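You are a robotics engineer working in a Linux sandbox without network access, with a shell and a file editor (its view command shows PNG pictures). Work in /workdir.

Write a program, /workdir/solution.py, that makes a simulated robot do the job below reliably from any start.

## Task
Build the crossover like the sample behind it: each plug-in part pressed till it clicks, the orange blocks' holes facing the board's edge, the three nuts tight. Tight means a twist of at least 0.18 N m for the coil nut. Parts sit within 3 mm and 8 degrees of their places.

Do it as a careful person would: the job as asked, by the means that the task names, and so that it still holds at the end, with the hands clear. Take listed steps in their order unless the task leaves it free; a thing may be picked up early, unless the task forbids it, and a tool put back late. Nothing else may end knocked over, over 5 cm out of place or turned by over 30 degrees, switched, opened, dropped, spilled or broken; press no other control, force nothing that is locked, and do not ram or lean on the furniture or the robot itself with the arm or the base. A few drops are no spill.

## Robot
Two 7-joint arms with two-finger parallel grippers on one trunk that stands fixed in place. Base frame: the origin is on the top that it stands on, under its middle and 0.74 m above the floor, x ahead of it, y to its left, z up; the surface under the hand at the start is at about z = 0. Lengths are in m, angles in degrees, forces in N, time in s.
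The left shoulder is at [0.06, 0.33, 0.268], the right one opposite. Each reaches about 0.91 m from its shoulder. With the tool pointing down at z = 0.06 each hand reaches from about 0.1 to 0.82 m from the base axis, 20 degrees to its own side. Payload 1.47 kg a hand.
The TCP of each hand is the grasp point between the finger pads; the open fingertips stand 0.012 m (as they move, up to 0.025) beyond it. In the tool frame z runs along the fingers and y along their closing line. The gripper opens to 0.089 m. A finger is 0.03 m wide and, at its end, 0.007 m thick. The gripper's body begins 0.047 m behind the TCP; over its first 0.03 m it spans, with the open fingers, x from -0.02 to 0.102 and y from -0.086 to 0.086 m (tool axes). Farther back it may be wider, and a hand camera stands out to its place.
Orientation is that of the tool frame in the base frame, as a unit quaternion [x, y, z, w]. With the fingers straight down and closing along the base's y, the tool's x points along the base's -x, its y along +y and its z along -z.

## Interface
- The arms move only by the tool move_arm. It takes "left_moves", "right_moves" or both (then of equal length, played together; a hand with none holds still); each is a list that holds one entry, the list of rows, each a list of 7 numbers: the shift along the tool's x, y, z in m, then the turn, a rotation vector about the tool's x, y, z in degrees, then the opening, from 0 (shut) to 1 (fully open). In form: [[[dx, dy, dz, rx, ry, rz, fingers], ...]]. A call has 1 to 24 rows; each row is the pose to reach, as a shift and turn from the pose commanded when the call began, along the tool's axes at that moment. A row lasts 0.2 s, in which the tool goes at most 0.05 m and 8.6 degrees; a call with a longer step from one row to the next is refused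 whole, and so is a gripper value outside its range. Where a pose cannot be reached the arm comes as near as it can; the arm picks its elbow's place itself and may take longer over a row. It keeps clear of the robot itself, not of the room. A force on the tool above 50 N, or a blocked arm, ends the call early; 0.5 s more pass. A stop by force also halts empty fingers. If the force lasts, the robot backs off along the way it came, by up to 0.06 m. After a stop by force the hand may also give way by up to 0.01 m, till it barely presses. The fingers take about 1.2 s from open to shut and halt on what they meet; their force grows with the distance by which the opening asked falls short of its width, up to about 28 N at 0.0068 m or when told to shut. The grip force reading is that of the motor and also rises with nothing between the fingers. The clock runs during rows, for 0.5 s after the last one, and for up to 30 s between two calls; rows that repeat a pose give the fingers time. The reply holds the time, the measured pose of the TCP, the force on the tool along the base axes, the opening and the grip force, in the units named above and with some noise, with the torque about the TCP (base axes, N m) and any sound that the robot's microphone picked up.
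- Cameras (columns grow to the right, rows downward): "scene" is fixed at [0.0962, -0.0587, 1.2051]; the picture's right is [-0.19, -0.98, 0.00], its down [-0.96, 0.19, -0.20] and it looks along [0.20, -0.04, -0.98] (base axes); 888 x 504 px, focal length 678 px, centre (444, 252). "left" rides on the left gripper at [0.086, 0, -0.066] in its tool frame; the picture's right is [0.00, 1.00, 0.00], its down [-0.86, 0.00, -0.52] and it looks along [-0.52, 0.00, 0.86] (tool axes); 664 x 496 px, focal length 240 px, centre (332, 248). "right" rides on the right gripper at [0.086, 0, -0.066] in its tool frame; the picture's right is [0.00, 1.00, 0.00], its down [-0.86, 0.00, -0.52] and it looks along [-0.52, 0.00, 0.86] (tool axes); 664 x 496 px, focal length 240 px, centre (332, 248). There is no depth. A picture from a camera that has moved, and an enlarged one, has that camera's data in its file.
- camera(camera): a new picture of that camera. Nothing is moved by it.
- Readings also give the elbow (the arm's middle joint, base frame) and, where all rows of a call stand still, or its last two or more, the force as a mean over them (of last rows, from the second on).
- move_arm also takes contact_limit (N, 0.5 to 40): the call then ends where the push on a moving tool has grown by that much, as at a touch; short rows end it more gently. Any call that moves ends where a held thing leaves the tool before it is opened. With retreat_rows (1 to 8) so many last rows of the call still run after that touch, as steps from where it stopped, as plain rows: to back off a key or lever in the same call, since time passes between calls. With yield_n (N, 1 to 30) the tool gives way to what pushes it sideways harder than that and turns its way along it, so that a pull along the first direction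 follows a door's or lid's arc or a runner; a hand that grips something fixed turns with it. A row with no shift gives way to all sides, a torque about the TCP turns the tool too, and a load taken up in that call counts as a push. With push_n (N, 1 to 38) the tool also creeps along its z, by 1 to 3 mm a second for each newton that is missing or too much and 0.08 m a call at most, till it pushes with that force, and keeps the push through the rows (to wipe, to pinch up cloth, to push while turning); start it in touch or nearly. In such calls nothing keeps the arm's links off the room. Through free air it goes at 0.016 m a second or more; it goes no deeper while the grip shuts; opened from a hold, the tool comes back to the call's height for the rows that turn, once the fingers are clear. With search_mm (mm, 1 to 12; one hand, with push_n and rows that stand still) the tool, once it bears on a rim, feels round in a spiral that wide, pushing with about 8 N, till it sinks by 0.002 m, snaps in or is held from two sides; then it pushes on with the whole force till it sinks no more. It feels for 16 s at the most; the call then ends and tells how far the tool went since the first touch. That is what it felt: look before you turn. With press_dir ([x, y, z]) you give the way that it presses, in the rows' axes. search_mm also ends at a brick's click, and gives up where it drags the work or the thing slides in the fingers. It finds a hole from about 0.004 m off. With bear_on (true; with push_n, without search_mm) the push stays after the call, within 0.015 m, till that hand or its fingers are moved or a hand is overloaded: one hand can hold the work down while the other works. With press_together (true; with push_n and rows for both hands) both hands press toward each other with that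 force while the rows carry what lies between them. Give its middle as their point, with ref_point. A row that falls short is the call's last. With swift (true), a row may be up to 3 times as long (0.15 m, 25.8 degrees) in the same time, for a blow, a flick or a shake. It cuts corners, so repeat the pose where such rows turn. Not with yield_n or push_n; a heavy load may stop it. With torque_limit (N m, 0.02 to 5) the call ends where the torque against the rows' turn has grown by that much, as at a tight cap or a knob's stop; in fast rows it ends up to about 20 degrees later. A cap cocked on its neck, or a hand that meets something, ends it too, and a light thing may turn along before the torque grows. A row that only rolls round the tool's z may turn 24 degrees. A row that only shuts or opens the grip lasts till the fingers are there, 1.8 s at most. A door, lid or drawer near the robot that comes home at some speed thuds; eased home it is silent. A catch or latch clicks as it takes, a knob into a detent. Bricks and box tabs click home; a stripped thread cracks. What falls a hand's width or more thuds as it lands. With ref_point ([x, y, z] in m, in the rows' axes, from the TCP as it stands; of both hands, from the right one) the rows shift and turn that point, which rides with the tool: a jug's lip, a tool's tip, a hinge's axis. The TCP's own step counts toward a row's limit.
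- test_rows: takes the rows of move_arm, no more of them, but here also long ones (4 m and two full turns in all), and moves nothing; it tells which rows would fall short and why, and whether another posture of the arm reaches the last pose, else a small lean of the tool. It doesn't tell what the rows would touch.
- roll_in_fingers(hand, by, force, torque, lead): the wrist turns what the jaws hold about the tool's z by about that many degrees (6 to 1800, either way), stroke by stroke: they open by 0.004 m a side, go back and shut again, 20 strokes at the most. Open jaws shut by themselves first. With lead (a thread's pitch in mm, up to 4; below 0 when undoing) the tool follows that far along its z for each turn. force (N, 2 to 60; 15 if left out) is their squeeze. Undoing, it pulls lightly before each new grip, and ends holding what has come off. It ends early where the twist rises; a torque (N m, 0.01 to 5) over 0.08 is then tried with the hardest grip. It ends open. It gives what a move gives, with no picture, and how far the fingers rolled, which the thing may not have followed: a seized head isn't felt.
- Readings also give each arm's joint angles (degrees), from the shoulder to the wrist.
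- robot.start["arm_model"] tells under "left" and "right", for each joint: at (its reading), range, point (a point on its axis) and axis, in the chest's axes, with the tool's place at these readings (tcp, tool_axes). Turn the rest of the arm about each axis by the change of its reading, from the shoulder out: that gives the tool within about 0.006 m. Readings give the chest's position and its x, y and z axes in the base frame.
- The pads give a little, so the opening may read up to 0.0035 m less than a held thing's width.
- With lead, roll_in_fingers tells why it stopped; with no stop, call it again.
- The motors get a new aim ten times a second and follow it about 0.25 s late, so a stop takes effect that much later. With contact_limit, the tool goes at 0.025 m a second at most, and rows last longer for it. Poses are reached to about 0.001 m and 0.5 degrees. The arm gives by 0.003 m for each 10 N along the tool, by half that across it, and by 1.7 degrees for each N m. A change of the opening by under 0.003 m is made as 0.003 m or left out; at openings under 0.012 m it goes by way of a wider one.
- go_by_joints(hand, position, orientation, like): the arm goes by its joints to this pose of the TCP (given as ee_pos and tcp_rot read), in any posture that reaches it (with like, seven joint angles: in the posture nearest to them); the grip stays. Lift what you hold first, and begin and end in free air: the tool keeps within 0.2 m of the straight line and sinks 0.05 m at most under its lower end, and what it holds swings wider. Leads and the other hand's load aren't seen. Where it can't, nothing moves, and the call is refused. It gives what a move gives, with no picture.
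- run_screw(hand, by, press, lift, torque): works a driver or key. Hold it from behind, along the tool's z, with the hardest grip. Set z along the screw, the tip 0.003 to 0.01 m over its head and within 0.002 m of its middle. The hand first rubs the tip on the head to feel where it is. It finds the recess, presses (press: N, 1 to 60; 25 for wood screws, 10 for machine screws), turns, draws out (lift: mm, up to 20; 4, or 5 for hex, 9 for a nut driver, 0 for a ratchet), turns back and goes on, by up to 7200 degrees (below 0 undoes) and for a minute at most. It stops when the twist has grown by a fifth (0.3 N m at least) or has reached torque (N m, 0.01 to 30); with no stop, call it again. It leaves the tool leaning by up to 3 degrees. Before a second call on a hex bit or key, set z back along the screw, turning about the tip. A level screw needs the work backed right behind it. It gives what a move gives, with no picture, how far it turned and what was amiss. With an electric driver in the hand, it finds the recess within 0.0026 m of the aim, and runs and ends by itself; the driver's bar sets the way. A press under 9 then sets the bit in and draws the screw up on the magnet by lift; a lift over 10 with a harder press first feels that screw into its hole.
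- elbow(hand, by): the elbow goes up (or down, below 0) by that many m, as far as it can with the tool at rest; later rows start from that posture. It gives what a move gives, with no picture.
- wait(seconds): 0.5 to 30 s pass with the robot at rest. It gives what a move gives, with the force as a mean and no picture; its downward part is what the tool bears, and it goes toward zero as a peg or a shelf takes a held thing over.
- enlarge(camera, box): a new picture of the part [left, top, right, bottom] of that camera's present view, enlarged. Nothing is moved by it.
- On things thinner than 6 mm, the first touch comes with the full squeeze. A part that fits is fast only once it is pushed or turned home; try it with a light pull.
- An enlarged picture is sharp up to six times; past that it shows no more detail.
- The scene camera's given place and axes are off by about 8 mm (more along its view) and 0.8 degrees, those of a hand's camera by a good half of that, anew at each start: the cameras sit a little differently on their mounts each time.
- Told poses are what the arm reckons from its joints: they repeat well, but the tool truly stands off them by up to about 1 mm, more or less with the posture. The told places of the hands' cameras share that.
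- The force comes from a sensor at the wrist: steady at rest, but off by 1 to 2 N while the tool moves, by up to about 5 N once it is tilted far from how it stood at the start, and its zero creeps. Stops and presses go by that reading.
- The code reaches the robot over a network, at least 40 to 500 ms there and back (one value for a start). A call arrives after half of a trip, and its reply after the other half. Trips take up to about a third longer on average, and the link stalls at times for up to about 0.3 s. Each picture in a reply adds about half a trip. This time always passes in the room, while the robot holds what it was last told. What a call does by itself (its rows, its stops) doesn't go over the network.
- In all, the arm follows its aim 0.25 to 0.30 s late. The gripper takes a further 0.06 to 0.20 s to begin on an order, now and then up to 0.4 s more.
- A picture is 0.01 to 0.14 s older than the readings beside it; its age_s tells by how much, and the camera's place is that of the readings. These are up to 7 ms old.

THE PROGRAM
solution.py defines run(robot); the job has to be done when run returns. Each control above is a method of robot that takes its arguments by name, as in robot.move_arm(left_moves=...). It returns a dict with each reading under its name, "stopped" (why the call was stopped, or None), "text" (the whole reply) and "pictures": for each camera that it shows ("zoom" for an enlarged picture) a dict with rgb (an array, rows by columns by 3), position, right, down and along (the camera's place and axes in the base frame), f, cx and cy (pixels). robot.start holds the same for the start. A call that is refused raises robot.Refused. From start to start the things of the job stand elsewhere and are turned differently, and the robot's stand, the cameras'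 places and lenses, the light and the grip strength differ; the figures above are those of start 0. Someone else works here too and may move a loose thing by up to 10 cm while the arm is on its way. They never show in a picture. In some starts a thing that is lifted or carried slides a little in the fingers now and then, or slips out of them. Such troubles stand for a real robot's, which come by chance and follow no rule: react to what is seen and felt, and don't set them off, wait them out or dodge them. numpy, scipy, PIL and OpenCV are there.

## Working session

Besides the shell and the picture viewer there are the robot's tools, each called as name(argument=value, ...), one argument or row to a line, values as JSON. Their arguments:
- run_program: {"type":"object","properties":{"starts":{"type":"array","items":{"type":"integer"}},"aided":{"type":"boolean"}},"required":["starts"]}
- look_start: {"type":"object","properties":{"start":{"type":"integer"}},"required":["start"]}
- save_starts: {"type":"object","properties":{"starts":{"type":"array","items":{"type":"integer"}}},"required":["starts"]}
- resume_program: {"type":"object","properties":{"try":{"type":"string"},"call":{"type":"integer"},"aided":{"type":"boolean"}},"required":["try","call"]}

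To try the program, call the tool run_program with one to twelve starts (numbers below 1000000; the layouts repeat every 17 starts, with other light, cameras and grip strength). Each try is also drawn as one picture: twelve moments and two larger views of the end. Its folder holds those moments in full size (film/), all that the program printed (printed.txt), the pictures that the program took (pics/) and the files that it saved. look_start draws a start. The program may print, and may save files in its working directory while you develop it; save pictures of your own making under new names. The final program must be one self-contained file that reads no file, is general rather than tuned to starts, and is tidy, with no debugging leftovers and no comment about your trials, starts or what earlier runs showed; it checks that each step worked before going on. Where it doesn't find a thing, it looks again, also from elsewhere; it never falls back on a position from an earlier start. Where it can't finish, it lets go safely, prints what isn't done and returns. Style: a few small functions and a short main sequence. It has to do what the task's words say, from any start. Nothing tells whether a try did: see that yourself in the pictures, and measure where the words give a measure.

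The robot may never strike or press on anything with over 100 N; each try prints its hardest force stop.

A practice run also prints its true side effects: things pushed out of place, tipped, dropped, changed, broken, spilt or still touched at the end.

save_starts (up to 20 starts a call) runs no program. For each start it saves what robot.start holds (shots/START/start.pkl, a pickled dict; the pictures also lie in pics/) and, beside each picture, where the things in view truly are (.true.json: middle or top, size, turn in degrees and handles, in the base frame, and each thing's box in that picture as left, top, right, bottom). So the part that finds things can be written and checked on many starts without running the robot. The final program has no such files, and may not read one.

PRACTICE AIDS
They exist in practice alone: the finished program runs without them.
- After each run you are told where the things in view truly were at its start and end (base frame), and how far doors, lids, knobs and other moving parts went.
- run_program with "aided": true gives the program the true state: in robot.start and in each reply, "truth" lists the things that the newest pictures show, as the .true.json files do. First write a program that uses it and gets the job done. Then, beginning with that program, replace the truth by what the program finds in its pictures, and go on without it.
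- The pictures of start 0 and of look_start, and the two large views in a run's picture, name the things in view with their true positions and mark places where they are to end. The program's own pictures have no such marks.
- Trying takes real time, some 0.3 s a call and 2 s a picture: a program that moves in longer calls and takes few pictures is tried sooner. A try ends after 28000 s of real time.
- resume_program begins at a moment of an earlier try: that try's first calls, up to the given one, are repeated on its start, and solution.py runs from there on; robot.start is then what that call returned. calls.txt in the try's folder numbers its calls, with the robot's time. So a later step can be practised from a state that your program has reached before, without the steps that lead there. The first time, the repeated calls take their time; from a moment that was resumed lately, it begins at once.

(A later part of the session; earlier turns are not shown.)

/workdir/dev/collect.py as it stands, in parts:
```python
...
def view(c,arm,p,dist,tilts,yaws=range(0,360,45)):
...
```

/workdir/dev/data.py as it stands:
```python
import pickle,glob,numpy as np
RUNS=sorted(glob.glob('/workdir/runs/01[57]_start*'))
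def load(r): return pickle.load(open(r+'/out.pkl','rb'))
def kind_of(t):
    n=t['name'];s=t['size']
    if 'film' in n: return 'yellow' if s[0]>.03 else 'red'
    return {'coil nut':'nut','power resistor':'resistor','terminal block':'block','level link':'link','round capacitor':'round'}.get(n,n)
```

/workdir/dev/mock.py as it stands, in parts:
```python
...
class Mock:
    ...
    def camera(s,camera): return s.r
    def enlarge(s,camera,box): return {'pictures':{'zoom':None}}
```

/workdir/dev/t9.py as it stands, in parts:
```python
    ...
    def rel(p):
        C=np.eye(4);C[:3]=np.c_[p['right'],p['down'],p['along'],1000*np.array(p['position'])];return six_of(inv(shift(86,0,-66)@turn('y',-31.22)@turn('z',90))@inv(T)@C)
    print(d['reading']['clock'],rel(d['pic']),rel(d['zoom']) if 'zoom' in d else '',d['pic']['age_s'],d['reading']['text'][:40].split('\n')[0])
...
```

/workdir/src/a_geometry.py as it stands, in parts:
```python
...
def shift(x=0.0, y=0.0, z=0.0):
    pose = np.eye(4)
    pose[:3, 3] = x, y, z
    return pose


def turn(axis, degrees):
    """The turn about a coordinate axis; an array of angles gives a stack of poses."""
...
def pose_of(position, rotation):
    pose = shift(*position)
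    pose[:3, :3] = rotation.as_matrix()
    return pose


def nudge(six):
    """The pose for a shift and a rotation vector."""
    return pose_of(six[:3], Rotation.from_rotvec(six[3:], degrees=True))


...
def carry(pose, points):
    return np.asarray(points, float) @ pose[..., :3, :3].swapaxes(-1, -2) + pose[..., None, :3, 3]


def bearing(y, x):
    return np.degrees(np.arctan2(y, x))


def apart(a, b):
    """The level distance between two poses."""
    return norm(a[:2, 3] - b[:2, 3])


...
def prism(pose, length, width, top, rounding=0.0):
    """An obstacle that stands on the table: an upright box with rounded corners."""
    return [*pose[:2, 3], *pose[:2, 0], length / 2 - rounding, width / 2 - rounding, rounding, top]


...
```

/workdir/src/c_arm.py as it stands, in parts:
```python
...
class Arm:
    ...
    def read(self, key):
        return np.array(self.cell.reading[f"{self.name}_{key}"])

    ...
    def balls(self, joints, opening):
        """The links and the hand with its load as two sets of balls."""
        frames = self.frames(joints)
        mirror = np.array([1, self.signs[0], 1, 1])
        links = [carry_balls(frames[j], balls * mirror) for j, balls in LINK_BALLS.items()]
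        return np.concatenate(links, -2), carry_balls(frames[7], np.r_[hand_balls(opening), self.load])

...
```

```bash
cd /workdir
cat > src/b_parts.py <<'E'
# ---------------------------------------------------------------- the parts and their seats

HALF_TURN = turn("z", [0, 180])
ANY_TURN = turn("z", np.arange(0, 360, 30))


@dataclass(eq=False)
class Kind:
    """A kind of part. Its frame: x along its length, y through its thickness, z from foot to top."""
    name: str
    colour: str
    size: tuple
    alike: np.ndarray  # the turns that leave it as it was
    marks: tuple = ()  # print, screws or holes: (middle, size, share of ink)
    rims: tuple = ()  # a round part's circles: (radius, height above its middle)

    def __post_init__(self):
        self.size = np.array(self.size, float)
        if self.rims:
            circle = turn("z", np.arange(0, 360, 7.5))[:, :3, 0]
            self.corners = np.vstack([radius * circle + [0, 0, z] for radius, z in self.rims])
        else:
            bevelled = self.size / 2 - 0.6 * (1 - np.eye(3))
            self.corners = np.vstack([bevelled * signs for signs in product((-1, 1), repeat=3)])

    def extent(self, direction):
        """How far the part reaches from its middle along a direction in its own frame."""
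        return (self.corners @ direction).max()

    def resting(self, x, y, turned):
        """Its pose on the table."""
        return shift(x, y, self.extent(-turned[2, :3])) @ turned

    def same_way(self, a, b):
        return np.einsum("ij,nij->n", a[:3, :3], (b @ self.alike)[:, :3, :3]).max() > 2.8

    def obstacle(self, pose):
        """The prism that holds the part."""
        level = pose[:2, np.argmin(abs(pose[2, :3]))]
        frame = shift(*pose[:3, 3]) @ turn("z", bearing(level[1], level[0]))
        reach = abs(carry(inv(frame) @ pose, self.corners)).max(0)
        rounding = reach[:2].min() if self.rims and abs(pose[2, 2]) > 0.9 else 0
        return prism(frame, 2 * reach[0], 2 * reach[1], pose[2, 3] + reach[2], rounding)


def printed(name, colour, size, text_height, text_size):
    marks = [((0, y, text_height), text_size, 0.25) for y in (-size[1] / 2, size[1] / 2)]
    return Kind(name, colour, size, HALF_TURN, marks)


def coil(name, width, height):
    return Kind(name, "coil", (width, width, height), np.r_[ANY_TURN, ANY_TURN @ turn("x", 180)],
                rims=[(width / 2, -height / 2), (width / 2, height / 2)])


BLOCK = Kind("terminal block", "orange", (24, 16, 22), turn("z", [0]),
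             [((x, 1.5, 11), (4, 4, 0), 0.8) for x in (-5.5, 5.5)] + [((x, -8, 0), (4, 0, 5), 0.8) for x in (-5.5, 5.5)])
LINK = Kind("level link", "purple", (21, 13, 21), np.vstack([HALF_TURN @ turn("y", a) for a in (0, 90, 180, 270)]))
RESISTOR = printed("power resistor", "white", (48, 12, 19), 2.5, (34, 0, 4))
YELLOW_FILM = printed("yellow film capacitor", "yellow", (38, 18, 31), 8, (28, 0, 4))
RED_FILM = printed("red film capacitor", "red", (27, 14, 25), 6, (20, 0, 4))
CAN = Kind("round capacitor", "blue", (25, 25, 42), ANY_TURN, [((0, 0, 21), (11, 11, 0), 0.8)],
           [(11.7, -21), (12.5, -20), (12.5, 20), (11.7, 21)])
COILS = [coil("large coil", 58, 32), coil("medium coil", 48, 27), coil("small coil", 38, 22)]
NUT = Kind("coil nut", "yellow", (26, 26, 17), ANY_TURN, rims=[(8, -8.5), (13, -2.5), (13, 8.5)])
KINDS = [BLOCK, LINK, RESISTOR, YELLOW_FILM, RED_FILM, CAN, *COILS, NUT]

# The board's frame: x from IN towards +3 dB, y towards the coils, z = 0 on its top face.
BOARD_SIZE, BOARD_TOP = (299.2, 189.5), 9.6
RIM_HEIGHT, RIM_WALL, SOCKET_PLAY = 6, 2.6, 0.6
LINK_SLOTS = [(42, -68), (80, -68), (118, -68)]
SOCKETS = ([(BLOCK, x, -70, 0) for x in (-122, -70, -18)] + [(LINK, x, y, 90) for x, y in LINK_SLOTS]
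           + [(RESISTOR, 112, 10, 0), (RESISTOR, 112, -28, 0), (RED_FILM, 45, -12, 0), (YELLOW_FILM, -12, -12, 0),
              (CAN, -122, -12, 0), (CAN, -70, -12, 0)])
STUDS = list(zip(COILS, (-102, -8, 78), (55, 55, 55)))
STUD_OVER_COIL, NUT_DROP = 10.3, 4.3


@dataclass(eq=False)
class Seat:
    """A place on the board and the part that belongs there."""
    kind: Kind
    pose: np.ndarray  # of the seated part, in the board's frame
    entry: float  # how far above that the part meets the rim or the stud
    needs: "Seat" = None
    filled: bool = False
    done: bool = False
    tries: int = 0


@dataclass(eq=False)
class Part:
    """A loose part, as it was seen from `distance` away."""
    kind: Kind
    pose: np.ndarray
    distance: float = 0
    tries: int = 0
    shunned: set = field(default_factory=set)


def make_seats(link_slot):
    seats = [Seat(kind, shift(x, y, kind.size[2] / 2) @ turn("z", yaw), RIM_HEIGHT)
             for kind, x, y, yaw in SOCKETS if kind is not LINK or (x, y) == link_slot]
    coils = [Seat(kind, shift(x, y, kind.size[2] / 2), kind.size[2] + STUD_OVER_COIL) for kind, x, y in STUDS]
    nuts = [Seat(NUT, seat.pose @ shift(z=(seat.kind.size[2] + NUT.size[2]) / 2), STUD_OVER_COIL, seat) for seat in coils]
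    return seats + coils + nuts


E
cat > src/d_vision.py <<'E'
# ---------------------------------------------------------------- vision

CAMERA_MOUNT = shift(86, 0, -66) @ turn("y", -31.2) @ turn("z", 90)
HUES = {"red": (-2, 10), "orange": (20, 12), "yellow": (47, 14), "green": (150, 35), "blue": (226, 16),
        "purple": (268, 24), "white": (45, 0), "coil": (45, 0)}
PLAN_CORNER, PLAN_STEP, PLAN_SHAPE = np.array([-200, -1000]), 1.5, (1340, 740)
COMPASS = turn("z", np.arange(0, 360, 15))[:, :2, 0]
RESTS = [np.eye(4), turn("x", 90), turn("y", 90)]
FLIPS = [np.eye(4), turn("x", 180), turn("y", 180), turn("z", 180)]
ON_TABLE, ANY_WAY = np.eye(6)[[0, 1, 5]], np.eye(6)


def disc(diameter):
    return cv2.getStructuringElement(cv2.MORPH_ELLIPSE, (int(diameter) | 1,) * 2)


def opened(mask, diameter):
    return cv2.morphologyEx(mask.astype(np.uint8), cv2.MORPH_OPEN, disc(diameter))


def sample_at(image, pixels):
    pixels = np.float32(pixels)
    return cv2.remap(np.float32(image), pixels[..., 0], pixels[..., 1], cv2.INTER_LINEAR, borderValue=(np.nan,) * 3)


def chroma(rgb):
    """Hue and saturation as one complex number."""
    return (rgb @ np.exp(2j * np.pi / 3 * np.arange(3)).astype(np.complex64)) / (rgb.max(-1) + 0.08)


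class View:
    """A picture from a hand's camera, with the table's grey as its white."""

    def __init__(self, arm, picture):
        self.arm, self.raw, self.focal = arm, picture["rgb"], picture["f"]
        self.centre = np.array([picture["cx"], picture["cy"]]) - 0.5
        axes = np.transpose([picture["right"], picture["down"], picture["along"]])
        self.told = pose_of(1000 * np.array(picture["position"]), Rotation.from_matrix(axes))
        self.balls = np.vstack([part for each in arm.cell.arms for part in each.balls(each.joints, each.opening)]
                               + [FIXED_BALLS])

    @property
    def pose(self):
        return self.told @ self.arm.mount

    @property
    def eye(self):
        return self.pose[:3, 3]

    @property
    def rgb(self):
        return cv2.GaussianBlur(np.float32(self.raw / self.arm.white), (0, 0), 0.7)

    def pixels(self, points):
        seen = carry(inv(self.pose), points)
        return seen[..., :2] / np.maximum(seen[..., 2:], 1) * self.focal + self.centre

    def dropped(self, points, z=0.0):
        """Where the lines of sight through these points meet a level."""
        return self.eye[:2] + (points - self.eye)[..., :2] * (self.eye[2] - z) / (self.eye[2] - points[..., 2:])

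    def unhidden(self):
        """The pixels that the robot itself does not cover."""
        mask = np.ones(self.raw.shape[:2], np.uint8)
        mask[int(self.centre[1] + 0.74 * self.focal):] = 0
        for ball in self.balls:
            ray = ball[:3] - self.eye
            if ray @ self.pose[:3, 2] > 1.3 * ball[3] + 20 and (ball[3] < 15 or norm(ray) > 130):
                across = np.linalg.svd(ray[None])[2][1:]
                ring = self.pixels(ball[:3] + (1.1 * ball[3] + 1) * COMPASS @ across)
                cv2.fillConvexPoly(mask, np.int32(ring), 0)
        return mask

    def likeness(self, colour):
        """From 0 on the table and the board to 1 on things of this colour."""
        if colour == "green":
            green = self.rgb @ np.float32([-1, 1, 0])
            return green / np.percentile(green, 97)
        tint = (chroma(self.rgb) * np.exp(-1j * np.radians(HUES[colour][0]))).real
        if HUES[colour][1]:
            return np.clip(tint / 0.35, 0, 1)
        return np.clip(cv2.GaussianBlur(tint, (0, 0), 1.2) / 0.11, -1, 1.3)


class Plan:
    """A view laid flat on the table's plane."""

    def __init__(self, view):
        self.view = view
        grid = shift(*PLAN_CORNER) @ np.diag([PLAN_STEP, PLAN_STEP, 1, 1])
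        lens = np.array([[view.focal, 0, view.centre[0]], [0, view.focal, view.centre[1]], [0, 0, 1]])
        warp = lens @ (inv(view.pose) @ grid)[:3, [0, 1, 3]]
        self.rgb, unhidden = [cv2.warpPerspective(image, warp, PLAN_SHAPE[::-1], flags=cv2.INTER_LINEAR | cv2.WARP_INVERSE_MAP)
                              for image in (view.rgb, np.float32(view.unhidden()))]
        y, x = np.ogrid[:PLAN_SHAPE[0], :PLAN_SHAPE[1]]
        spot = self.cells(view.eye[:2])
        near = np.hypot(x - spot[0], y - spot[1]) * PLAN_STEP < 1.9 * view.eye[2]
        self.seen = (unhidden > 0.99) & near & (warp[2, 0] * x + warp[2, 1] * y + warp[2, 2] > 0)
        self.chroma = chroma(self.rgb)
        self.grey = self.seen & (abs(self.chroma) < 0.16)
        warmth = (self.chroma * np.exp(-1j * np.radians(HUES["white"][0]))).real
        usual = cv2.medianBlur(np.uint8(128 + 500 * np.where(self.grey, warmth, 0)), 75) / 500 - 0.256
        self.pale = self.seen & (cv2.blur(warmth, (3, 3)) - usual > 0.045) & (abs(self.chroma) < 0.3)
        self.table = self.grey & ~self.pale & (self.rgb[..., 1] > 0.55)

    @staticmethod
    def cells(points):
        return (points - PLAN_CORNER) / PLAN_STEP

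    def mask(self, colour):
        if colour == "white":
            return self.pale
        if colour == "coil":
            return self.pale | self.mask("orange") | self.mask("yellow")
        hue, spread = HUES[colour]
        off = np.angle(self.chroma * np.exp(-1j * np.radians(hue)), deg=True)
        return self.seen & (abs(off) < spread) & (abs(self.chroma) > (0.15 if colour == "green" else 0.27))

    def blobs(self, colour, smallest, largest):
        """The convex outlines of this colour's patches between two widths."""
        contours, _ = cv2.findContours(opened(self.mask(colour), 3), cv2.RETR_LIST, cv2.CHAIN_APPROX_SIMPLE)
        hulls = [cv2.convexHull(contour)[:, 0] * PLAN_STEP + PLAN_CORNER for contour in contours
                 if cv2.contourArea(contour, oriented=True) < -0.3 * (smallest / PLAN_STEP) ** 2]
        return [hull for hull in hulls if smallest < np.ptp(hull, axis=0).max() < largest]

    def share(self, mask, points):
        return np.nan_to_num(sample_at(mask[..., None].view(np.uint8), self.cells(points)[None])).mean()

    def parts(self):
        """The loose parts that show whole, with the table around them."""
        found = []
        for colour in {kind.colour for kind in KINDS}:
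            for hull in self.blobs(colour, 12, 130):
                middle, reach = hull.mean(0), (hull @ COMPASS.T).argmax(0)
                ring = hull[reach] + 6 * COMPASS
                if self.share(self.grey, ring) < 0.45 or self.share(self.seen, ring) < 0.8:
                    continue
                if colour == "coil" and self.share(self.pale, (hull[reach] + middle) / 2) < 0.4:
                    continue
                misfit, kind, pose = min(((misfit, kind, pose) for kind in KINDS if kind.colour == colour
                                          for misfit, pose in self.guesses(kind, hull)), key=lambda guess: guess[0])
                distance = norm(self.view.eye - pose[:3, 3])
                if misfit < 1 + distance / 300:
                    found.append((Part(kind, pose, distance), hull, misfit))
        return [(part, hull) for part, hull, misfit in found if not any(
            other.kind in COILS and other is not part and apart(part.pose, other.pose) < other.kind.size[0] / 2 + 5
            for other, _, _ in found)]

    def guesses(self, kind, hull):
        """(misfit, pose) of the best match of a kind's outline with a patch, for each way that it may rest."""
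        ray = np.r_[hull.mean(0), 0] - self.view.eye
        for rest in RESTS[:2 if kind.rims else 3]:
            pose = kind.resting(0, 0, rest)
            spot = self.view.eye + ray * (1 - pose[2, 3] / self.view.eye[2])
            poses = shift(*spot[:2]) @ turn("z", np.arange(0, 180, 6)) @ pose
            miss = (hull @ COMPASS.T).max(0) - (self.view.dropped(carry(poses, kind.corners)) @ COMPASS.T).max(1)
            offset = miss @ COMPASS * 2 / len(COMPASS)
            miss -= offset @ COMPASS.T + np.clip(miss.mean(1, keepdims=True), -1.5, 0.5)
            misfit = np.sqrt((miss ** 2).mean(1))
            best = misfit.argmin()
            yield misfit[best], shift(*offset[best] * (1 - pose[2, 3] / self.view.eye[2])) @ poses[best]

    def link_slot(self):
        """The slot that the sample's link is in, judged from the row of blocks beside it, and that row's frame."""
        blocks, links = [[self.view.dropped(np.r_[cv2.minAreaRect(np.float32(hull))[0], 0], SAMPLE_ROW_HEIGHT)
                          for hull in self.blobs(colour, 12, 80)] for colour in ("orange", "purple")]
        for first, last, link in product(blocks, blocks, links):
            length = norm(last - first)
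            if 88 < length < 122 and min(norm(block - (first + last) / 2) for block in blocks) < 7:
                row = shift(*first) @ turn("z", bearing(*(last - first)[::-1]))
                along, across, _ = carry(inv(row), [[*link, 0]])[0] * 104 / length
                for slot in LINK_SLOTS:
                    if abs(along - 122 - slot[0]) < 14 and abs(across) < 15:
                        return slot, row @ shift(122)
        return None


def part_outline(kind):
    """A function that gives a part's silhouette, as short strokes, from where the eye is in the part's frame."""
    def strokes(eye):
        sight = kind.corners - eye
        across = np.linalg.svd(eye[None])[2][1:]
        across[1] *= np.sign(np.cross(*across) @ -eye)
        flat = np.float32(sight @ across.T / (sight @ -eye)[:, None] * (eye @ eye))
        order = cv2.convexHull(flat, returnPoints=False)[:, 0]
        order = np.r_[order, order[0]]
        run = np.r_[0, np.cumsum(norm(np.diff(flat[order], axis=0), axis=1))]
        stops = np.linspace(0, run[-1] - 0.1, 90)[:, None] + [0, 0.1]
        return np.stack([np.interp(stops, run, axis) for axis in kind.corners[order].T], -1)
    return strokes


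def board_outline(eye):
    """The board's edge, sockets and printed rings as strokes that all have green on the same side."""
    def loop(place, half, is_round, green_inside, low, high, raised_inside):
        if is_round:
            outward = COMPASS
            points = outward * half[0]
        else:
            steps = np.linspace(-0.7, 0.7, 6 if half[0] < 50 else 40)
            outward = np.repeat(COMPASS[::6], len(steps), 0)
            points = (outward + np.tile(steps, 4)[:, None] * outward[:, ::-1]) * half
        points, outward = points @ place[:2, :2].T + place[:2, 3], outward @ place[:2, :2].T
        wall_shows = (((eye[:2] - points) * outward).sum(1) > 0) == raised_inside
        start = np.c_[points, np.where(wall_shows, low, high)]
        return np.stack([start, start + np.c_[outward[:, ::-1] * [0.1, -0.1], 0 * wall_shows] * (1 if green_inside else -1)], 1)

    loops = [loop(np.eye(4), np.divide(BOARD_SIZE, 2), False, True, -1.6, 0, True)]
    for kind, x, y, yaw in SOCKETS:
        place, half = shift(x, y) @ turn("z", yaw), kind.size[:2] / 2 + SOCKET_PLAY
        loops += [loop(place, half, kind.rims, True, 0, RIM_HEIGHT, False),
                  loop(place, half + RIM_WALL, kind.rims, False, 0, RIM_HEIGHT, True)]
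    for kind, x, y in STUDS:
        loops += [loop(shift(x, y), kind.size / 2 + out, True, out < 2, 0, 0, True) for out in (1.1, 2.3)]
    return np.vstack(loops)


def fit_edges(view, likeness, outline, pose, freedoms, reaches):
    """Moves a pose till its outline lies on the picture's edges; gives it and the share of the outline that does."""
    for reach in reaches:
        strokes = outline((inv(pose) @ view.pose)[:3, 3])
        start, end = view.pixels(carry(pose, strokes)).swapaxes(0, 1)
        normal = (end - start)[:, ::-1] * [1, -1] / (norm(end - start, axis=1, keepdims=True) + 1e-9)
        scale = view.focal / norm(pose[:3, 3] - view.eye)
        blur = max(1, 0.4 * scale)
        steps = np.arange(-1, 1.001, blur / 3 / (reach * scale + 2 * blur)) * (reach * scale + 2 * blur)
        profile = sample_at(likeness, start[:, None] + normal[:, None] * steps[:, None])
        shown = np.isfinite(profile).all(1)
        fall = np.nan_to_num(profile[:, :-6] - profile[:, 6:])
        peak = fall.argmax(1)
        weight = np.maximum(fall - 0.6 * fall.max(1, keepdims=True), 0) * (abs(np.arange(fall.shape[1]) - peak[:, None]) < 6)
        target = start + normal * (weight @ steps[3:-3] / (weight.sum(1) + 1e-9))[:, None]
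        use = shown & (fall.max(1) > 0.2)
        if use.sum() < 20:
            return pose, 0.0

        def moved(amounts):
            centre = shift(*pose[:3, 3])
            return centre @ nudge(amounts @ freedoms) @ inv(centre) @ pose

        def misses(amounts):
            off = view.pixels(carry(moved(amounts), strokes[use, 0])) - target[use]
            return np.r_[(off * normal[use]).sum(1) / scale, 0.02 * amounts]

        fit = least_squares(misses, np.zeros(len(freedoms)), loss="cauchy", f_scale=max(reach / 4, 0.3), max_nfev=12)
        pose = moved(fit.x)
    return pose, np.exp(-(fit.fun[:use.sum()] / max(0.6, 1 / scale)) ** 2).sum() / shown.sum()


def marks_agree(view, kind, pose):
    """Above zero where the marks that should show on a part so placed do show, below zero where they don't."""
    rgb, likeness, score = view.rgb, view.likeness(kind.colour), 0.0
    spread = np.random.default_rng(0).uniform(-0.5, 0.5, (1, 400, 3))
    for middle, size, share in kind.marks:
        flat = np.equal(size, 0)
        sight = (inv(pose) @ view.pose)[:3, 3] - middle
        if sight @ (flat * np.sign(middle)) > 0.22 * norm(sight):
            mark = view.pixels(carry(pose, middle + spread * size))
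            face = view.pixels(carry(pose, np.where(flat, middle, 0.7 * spread * kind.size)))
            ink = sample_at(rgb, mark).max(-1) < 0.72 * np.percentile(sample_at(rgb, face).max(-1), 70)
            if kind.colour != "white":
                ink |= sample_at(likeness, mark) < 0.55
            score += np.clip(2.5 * ink.mean() / share - 1, -1, 1)
    return score


E
cat > dev/vis0.py <<'E'
import sys,time;sys.path.insert(0,'/workdir/dev')
from data import *
for f in 'a_geometry b_parts c_arm d_vision'.split(): exec(compile(open(f'/workdir/src/{f}.py').read(),f,'exec'))
np.set_printoptions(precision=2,suppress=True,linewidth=200)
SAMPLE_ROW_HEIGHT=45
FIXED_BALLS=np.array([(60,y,z,r) for y in(-330,330) for z,r in((40,44),(90,46),(140,46),(190,50),(240,55),(275,55))]+[(0,0,30,50),(0,0,90,45)],float)
class O: pass
def cellof(D):
    c=O();c.robot=O();c.robot.start=D['start'];c.reading=D['start'];c.arms=[Arm(c,n) for n in('left','right')]
    for a in c.arms: a.white=np.ones(3)*128
    return c
def views(D):
    c=cellof(D);V=[]
    for d in D['shots']:
        c.reading=d['reading'];arm=c.arms[d['hand']=='right'];v=View(arm,d['pic']);v.tag=d['tag'];v.zoom=View(arm,d['zoom']) if 'zoom' in d else None
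        if not hasattr(arm,'wb'):
            for _ in range(2):
                p=Plan(v);m=p.grey&(abs(np.arange(PLAN_SHAPE[1])*1.5-200-300)<200)&(abs(np.arange(PLAN_SHAPE[0])*1.5-1000)<350)[:,None]
                arm.white=arm.white*np.median(p.rgb[m],0)
            arm.wb=1
        V.append(v)
    T={}
    for d in D['shots']:
        tr=d['truth'];tr=tr['things'] if isinstance(tr,dict) else tr
        for t in tr or []: T[(t['name'],tuple(np.round(np.array(t['centre'])/.02)))]=t
    return V,list(T.values())
KN=dict(nut=NUT,yellow=YELLOW_FILM,red=RED_FILM,block=BLOCK,link=LINK,round=CAN,resistor=RESISTOR,**{k.name:k for k in COILS})
E
cat > dev/t10.py <<'E'
exec(open('/workdir/dev/vis0.py').read())
for r in RUNS:
    V,T=views(load(r));hits=np.zeros(len(T),int);fp=[];slots=[];t0=time.time();close=[]
    P=np.array([t['centre'] for t in T])*1e3
    for i,v in enumerate(V):
        p=Plan(v);got=[]
        for part,hull in p.parts():
            d=norm(P[:,:2]-part.pose[:2,3],axis=1);j=d.argmin()
            if d[j]<22 and KN.get(kind_of(T[j])) is part.kind:
                hits[j]+=v.zoom is None;got.append(kind_of(T[j]) if v.zoom and norm(P[j]-np.array(v.tag['centre'])*1e3)<5 else '')
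            else: fp.append((i,part.kind.name,*part.pose[:2,3].round(),kind_of(T[j]) if d[j]<22 else ''))
        if v.zoom and not any(got): close.append((i,kind_of(v.tag)))
        s=p.link_slot()
        if s: slots.append(s[0][0])
    print(r[-2:],round((time.time()-t0)/len(V),2),'low',[(kind_of(t),int(h)) for t,h in zip(T,hits) if h<2 and kind_of(t) in KN],'closemiss',close,'slots',slots)
    print('   FP',[(a,b,int(c),int(d),e) for a,b,c,d,e in fp])
E
python3 dev/t10.py
```

```text
17 0.22 low [] closemiss [(9, 'resistor')] slots [42, 42, 42, 42, 42, 42, 42]
   FP [(0, 'red film capacitor', 429, -476, ''), (2, 'level link', 526, -141, ''), (7, 'yellow film capacitor', 526, -43, ''), (7, 'yellow film capacitor', 558, -160, ''), (7, 'round capacitor', 444, 59, ''), (7, 'terminal block', 414, 20, ''), (8, 'small coil', 416, 182, 'resistor'), (15, 'yellow film capacitor', 644, 43, ''), (15, 'yellow film capacitor', 703, -225, ''), (15, 'power resistor', 371, 66, 'nut'), (19, 'terminal block', 509, -52, ''), (20, 'small coil', 155, -374, 'resistor'), (21, 'yellow film capacitor', 689, 7, ''), (22, 'yellow film capacitor', 573, -30, ''), (22, 'yellow film capacitor', 603, -155, ''), (22, 'round capacitor', 473, 70, ''), (22, 'terminal block', 430, 25, ''), (22, 'red film capacitor', 713, -77, ''), (22, 'power resistor', 436, -41, ''), (23, 'level link', 533, -149, ''), (23, 'red film capacitor', 649, -123, ''), (23, 'power resistor', 111, -255, 'block')]
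28 0.21 low [('round', 0)] closemiss [(23, 'link'), (28, 'round')] slots [42, 42, 42, 42, 42, 42]
   FP [(0, 'small coil', 116, -51, 'resistor'), (2, 'level link', 544, -351, ''), (7, 'yellow film capacitor', 677, -523, ''), (14, 'yellow film capacitor', 687, -253, ''), (14, 'yellow film capacitor', 683, -387, ''), (14, 'terminal block', 851, -184, ''), (15, 'coil nut', 457, -27, ''), (15, 'small coil', 495, -83, ''), (16, 'power resistor', 247, -22, 'medium coil'), (18, 'terminal block', 510, -236, ''), (20, 'coil nut', 545, 32, ''), (20, 'yellow film capacitor', 679, -46, ''), (20, 'small coil', 486, -703, 'resistor'), (20, 'terminal block', 488, -154, ''), (21, 'yellow film capacitor', 601, -265, ''), (21, 'yellow film capacitor', 601, -386, ''), (21, 'terminal block', 483, -164, ''), (21, 'red film capacitor', 721, -212, ''), (21, 'power resistor', 484, -156, '')]
18 0.19 low [] closemiss [(13, 'medium coil')] slots [42, 42, 42, 42, 42]
   FP [(0, 'small coil', 488, 154, 'resistor'), (0, 'terminal block', 574, -87, ''), (0, 'power resistor', 341, 112, 'nut'), (0, 'power resistor', 468, -53, 'medium coil'), (0, 'power resistor', 437, -344, 'block'), (1, 'power resistor', 545, 83, ''), (7, 'yellow film capacitor', 635, 96, ''), (7, 'yellow film capacitor', 640, -47, ''), (7, 'small coil', 150, -449, 'resistor'), (7, 'terminal block', 523, 53, ''), (7, 'power resistor', 435, -340, 'block'), (8, 'terminal block', 601, -122, ''), (15, 'power resistor', 221, -297, 'block'), (19, 'terminal block', 595, -83, ''), (19, 'level link', 599, -157, ''), (20, 'power resistor', 239, -441, ''), (22, 'yellow film capacitor', 642, -49, ''), (22, 'yellow film capacitor', 646, -171, ''), (22, 'small coil', 158, -445, 'resistor'), (22, 'round capacitor', 574, 72, ''), (22, 'terminal block',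 527, 48, ''), (22, 'red film capacitor', 762, 10, ''), (22, 'power resistor', 440, -337, 'block'), (23, 'power resistor', 227, -309, 'block')]
19 0.21 low [] closemiss [] slots [42, 42]
   FP [(0, 'power resistor', 404, 68, 'nut'), (7, 'yellow film capacitor', 828, -179, ''), (7, 'yellow film capacitor', 790, -306, ''), (8, 'small coil', 151, 40, 'resistor'), (16, 'power resistor', 355, 2, 'nut'), (23, 'yellow film capacitor', 683, -241, ''), (23, 'small coil', 420, -458, 'resistor'), (23, 'terminal block', 601, -5, ''), (23, 'level link', 67, -452, ''), (27, 'yellow film capacitor', 504, -550, '')]
23 0.25 low [('large coil', 0)] closemiss [] slots [42, 42, 42, 42, 42]
   FP [(0, 'level link', 318, -440, ''), (0, 'power resistor', 326, 93, 'nut'), (2, 'level link', 578, -120, ''), (7, 'yellow film capacitor', 585, -38, ''), (7, 'yellow film capacitor', 593, -167, ''), (7, 'round capacitor', 520, 87, ''), (7, 'terminal block', 478, 58, ''), (7, 'terminal block', 482, -61, ''), (7, 'level link', 487, -130, ''), (7, 'level link', 315, -442, ''), (7, 'red film capacitor', 708, 25, ''), (14, 'level link', 318, -434, ''), (18, 'terminal block', 570, -86, ''), (19, 'level link', 322, -428, ''), (20, 'level link', 318, -430, ''), (20, 'power resistor', 410, -395, 'block'), (21, 'yellow film capacitor', 622, -21, ''), (21, 'yellow film capacitor', 626, -149, ''), (21, 'round capacitor', 542, 97, ''), (21, 'terminal block', 490, 65, ''), (21, 'red film capacitor', 749, -94, ''), (21, 'power resistor', 311, -261, 'block'), (21, 'power resistor', 351, -346, 'block'), (21, 'power resistor', 412, -391, 'block'), (22, 'terminal block', 597, 139, 'large coil'), (22, 'level link', 321, -436, ''), (23, 'level link', 319, -432, ''), (24, 'level link', 318, -431, ''), (25, 'level link', 320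, -434, ''), (26, 'level link', 319, -428, ''), (28, 'level link', 321, -435, '')]
27 0.31 low [('round', 1)] closemiss [] slots [42, 42, 42, 42, 42, 42, 42, 42, 42]
   FP [(0, 'yellow film capacitor', 745, -142, ''), (0, 'power resistor', 422, 299, 'nut'), (0, 'power resistor', 319, 279, 'nut'), (0, 'power resistor', 168, -149, 'block'), (5, 'power resistor', 316, 354, 'nut'), (6, 'small coil', 419, 358, 'resistor'), (7, 'yellow film capacitor', 594, 86, ''), (7, 'yellow film capacitor', 577, -179, ''), (7, 'round capacitor', 538, 95, ''), (7, 'terminal block', 495, 86, ''), (7, 'terminal block', 490, 27, ''), (7, 'terminal block', 485, -32, ''), (7, 'red film capacitor', 713, -10, ''), (7, 'red film capacitor', 707, -99, ''), (15, 'power resistor', 162, -165, 'block'), (20, 'power resistor', 601, -570, ''), (22, 'yellow film capacitor', 589, 21, ''), (22, 'yellow film capacitor', 582, -114, ''), (22, 'terminal block', 492, 73, '')]
30 0.31 low [] closemiss [] slots [42, 42]
   FP [(0, 'terminal block', 573, -326, ''), (0, 'level link', 439, -356, ''), (0, 'level link', 560, -449, ''), (0, 'power resistor', 403, 153, 'nut'), (1, 'level link', 440, -356, ''), (2, 'level link', 440, -356, ''), (4, 'level link', 440, -356, ''), (7, 'level link', 438, -355, ''), (7, 'level link', 576, -401, ''), (7, 'red film capacitor', 688, -432, ''), (10, 'level link', 441, -356, ''), (16, 'level link', 441, -360, ''), (17, 'small coil', 111, -202, 'resistor'), (17, 'level link', 443, -360, ''), (18, 'level link', 443, -360, ''), (19, 'level link', 442, -360, ''), (20, 'level link', 441, -359, ''), (21, 'yellow film capacitor', 755, -405, ''), (21, 'terminal block', 568, -186, ''), (21, 'level link', 439, -358, ''), (22, 'yellow film capacitor', 650, -205, ''), (22, 'yellow film capacitor',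 619, -468, ''), (22, 'terminal block', 523, -322, ''), (22, 'level link', 441, -359, ''), (22, 'red film capacitor', 763, -307, ''), (22, 'power resistor', 394, -558, 'yellow'), (25, 'level link', 442, -356, ''), (29, 'level link', 440, -356, '')]
31 0.27 low [] closemiss [(24, 'resistor')] slots [42, 42, 42, 42, 42]
   FP [(0, 'small coil', 77, -71, 'resistor'), (0, 'terminal block', 517, -57, ''), (0, 'power resistor', 363, 215, 'nut'), (0, 'power resistor', 381, 137, 'nut'), (2, 'terminal block', 563, -77, ''), (7, 'yellow film capacitor', 550, -8, ''), (7, 'yellow film capacitor', 576, -145, ''), (7, 'yellow film capacitor', 599, -267, ''), (7, 'round capacitor', 493, -10, ''), (7, 'terminal block', 456, -28, ''), (7, 'terminal block', 465, -87, ''), (7, 'terminal block', 476, -145, ''), (7, 'level link', 489, -211, ''), (7, 'red film capacitor', 688, -72, ''), (7, 'red film capacitor', 704, -159, ''), (7, 'power resistor', 288, -518, 'yellow'), (15, 'small coil', 78, -263, 'resistor'), (15, 'power resistor', 111, -152, 'block'), (15, 'power resistor', 319, -298, 'block'), (15, 'power resistor', 304, -522, 'yellow'), (19, 'small coil', 69, -76, 'resistor'), (22, 'yellow film capacitor', 571, -178, ''), (22, 'yellow film capacitor', 596, -299, ''), (22, 'terminal block', 466, -96, ''), (22, 'terminal block', 479, -155, ''), (22, 'red film capacitor', 683, -108, ''), (23, 'small coil', 82, -258, 'resistor'), (23, 'power resistor', 114, -144, 'block')]
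32 0.31 low [('resistor', 1)] closemiss [] slots [42, 42, 42, 42, 42]
   FP [(0, 'yellow film capacitor', 786, -75, ''), (0, 'yellow film capacitor', 814, -193, ''), (0, 'power resistor', 325, -121, 'block'), (2, 'terminal block', 565, 113, ''), (2, 'terminal block', 581, 50, ''), (2, 'level link', 430, -30, ''), (3, 'level link', 431, -34, ''), (4, 'level link', 431, -35, ''), (5, 'level link', 426, -22, ''), (6, 'power resistor', 494, 392, 'nut'), (7, 'yellow film capacitor', 635, 43, ''), (7, 'small coil', 549, 219, 'resistor'), (7, 'red film capacitor', 778, -11, ''), (7, 'power resistor', 655, -193, ''), (8, 'power resistor', 329, -138, 'block'), (14, 'level link', 436, -36, ''), (15, 'level link', 435, -33, ''), (17, 'level link', 431, -28, ''), (18, 'yellow film capacitor', 600, 129, ''), (18, 'yellow film capacitor', 671, -123, ''), (18, 'small coil', 507, -336, 'resistor'), (18, 'terminal block', 495, 98, ''), (18, 'level link', 434, -36, ''), (18, 'red film capacitor', 743, 78, ''), (18, 'power resistor', 566, 307, 'medium coil'), (18, 'power resistor', 326, -339, 'yellow'), (19, 'level link', 434, -36, ''), (21, 'level link', 431, -33, ''), (22, 'level link', 431, -32, ''), (25, 'level link', 431, -33, ''), (26, 'level link', 433, -31, '')]
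```

```bash
cd /workdir; ls; ls src dev runs | head -120
```

```text
dev
pics
runs
shots
solution.py
src
start0
view
dev:
__pycache__
boardfit.py
collect.py
data.py
exp1.py
fix008.pkl
k0.py
kin.py
lib0.py
mock.py
s2.py
sheet.py
spheres.py
summ.py
t1.py
t10.py
t2.py
t3.py
t4.py
t5.py
t6.py
t7.py
t8.py
t9.py
tile.py
vis0.py

runs:
002_start1
003_start0
004_start0
005_start0
006_start0
007_start0
008_start0
009_start0
010_start0
011_start0
012_start0
013_start0
014_start17
014_start28
015_start17
015_start28
016_start0
016_start17
016_start34
017_start18
017_start19
017_start23
017_start27
017_start30
017_start31
017_start32

src:
a_geometry.py
b_parts.py
c_arm.py
d_vision.py
```

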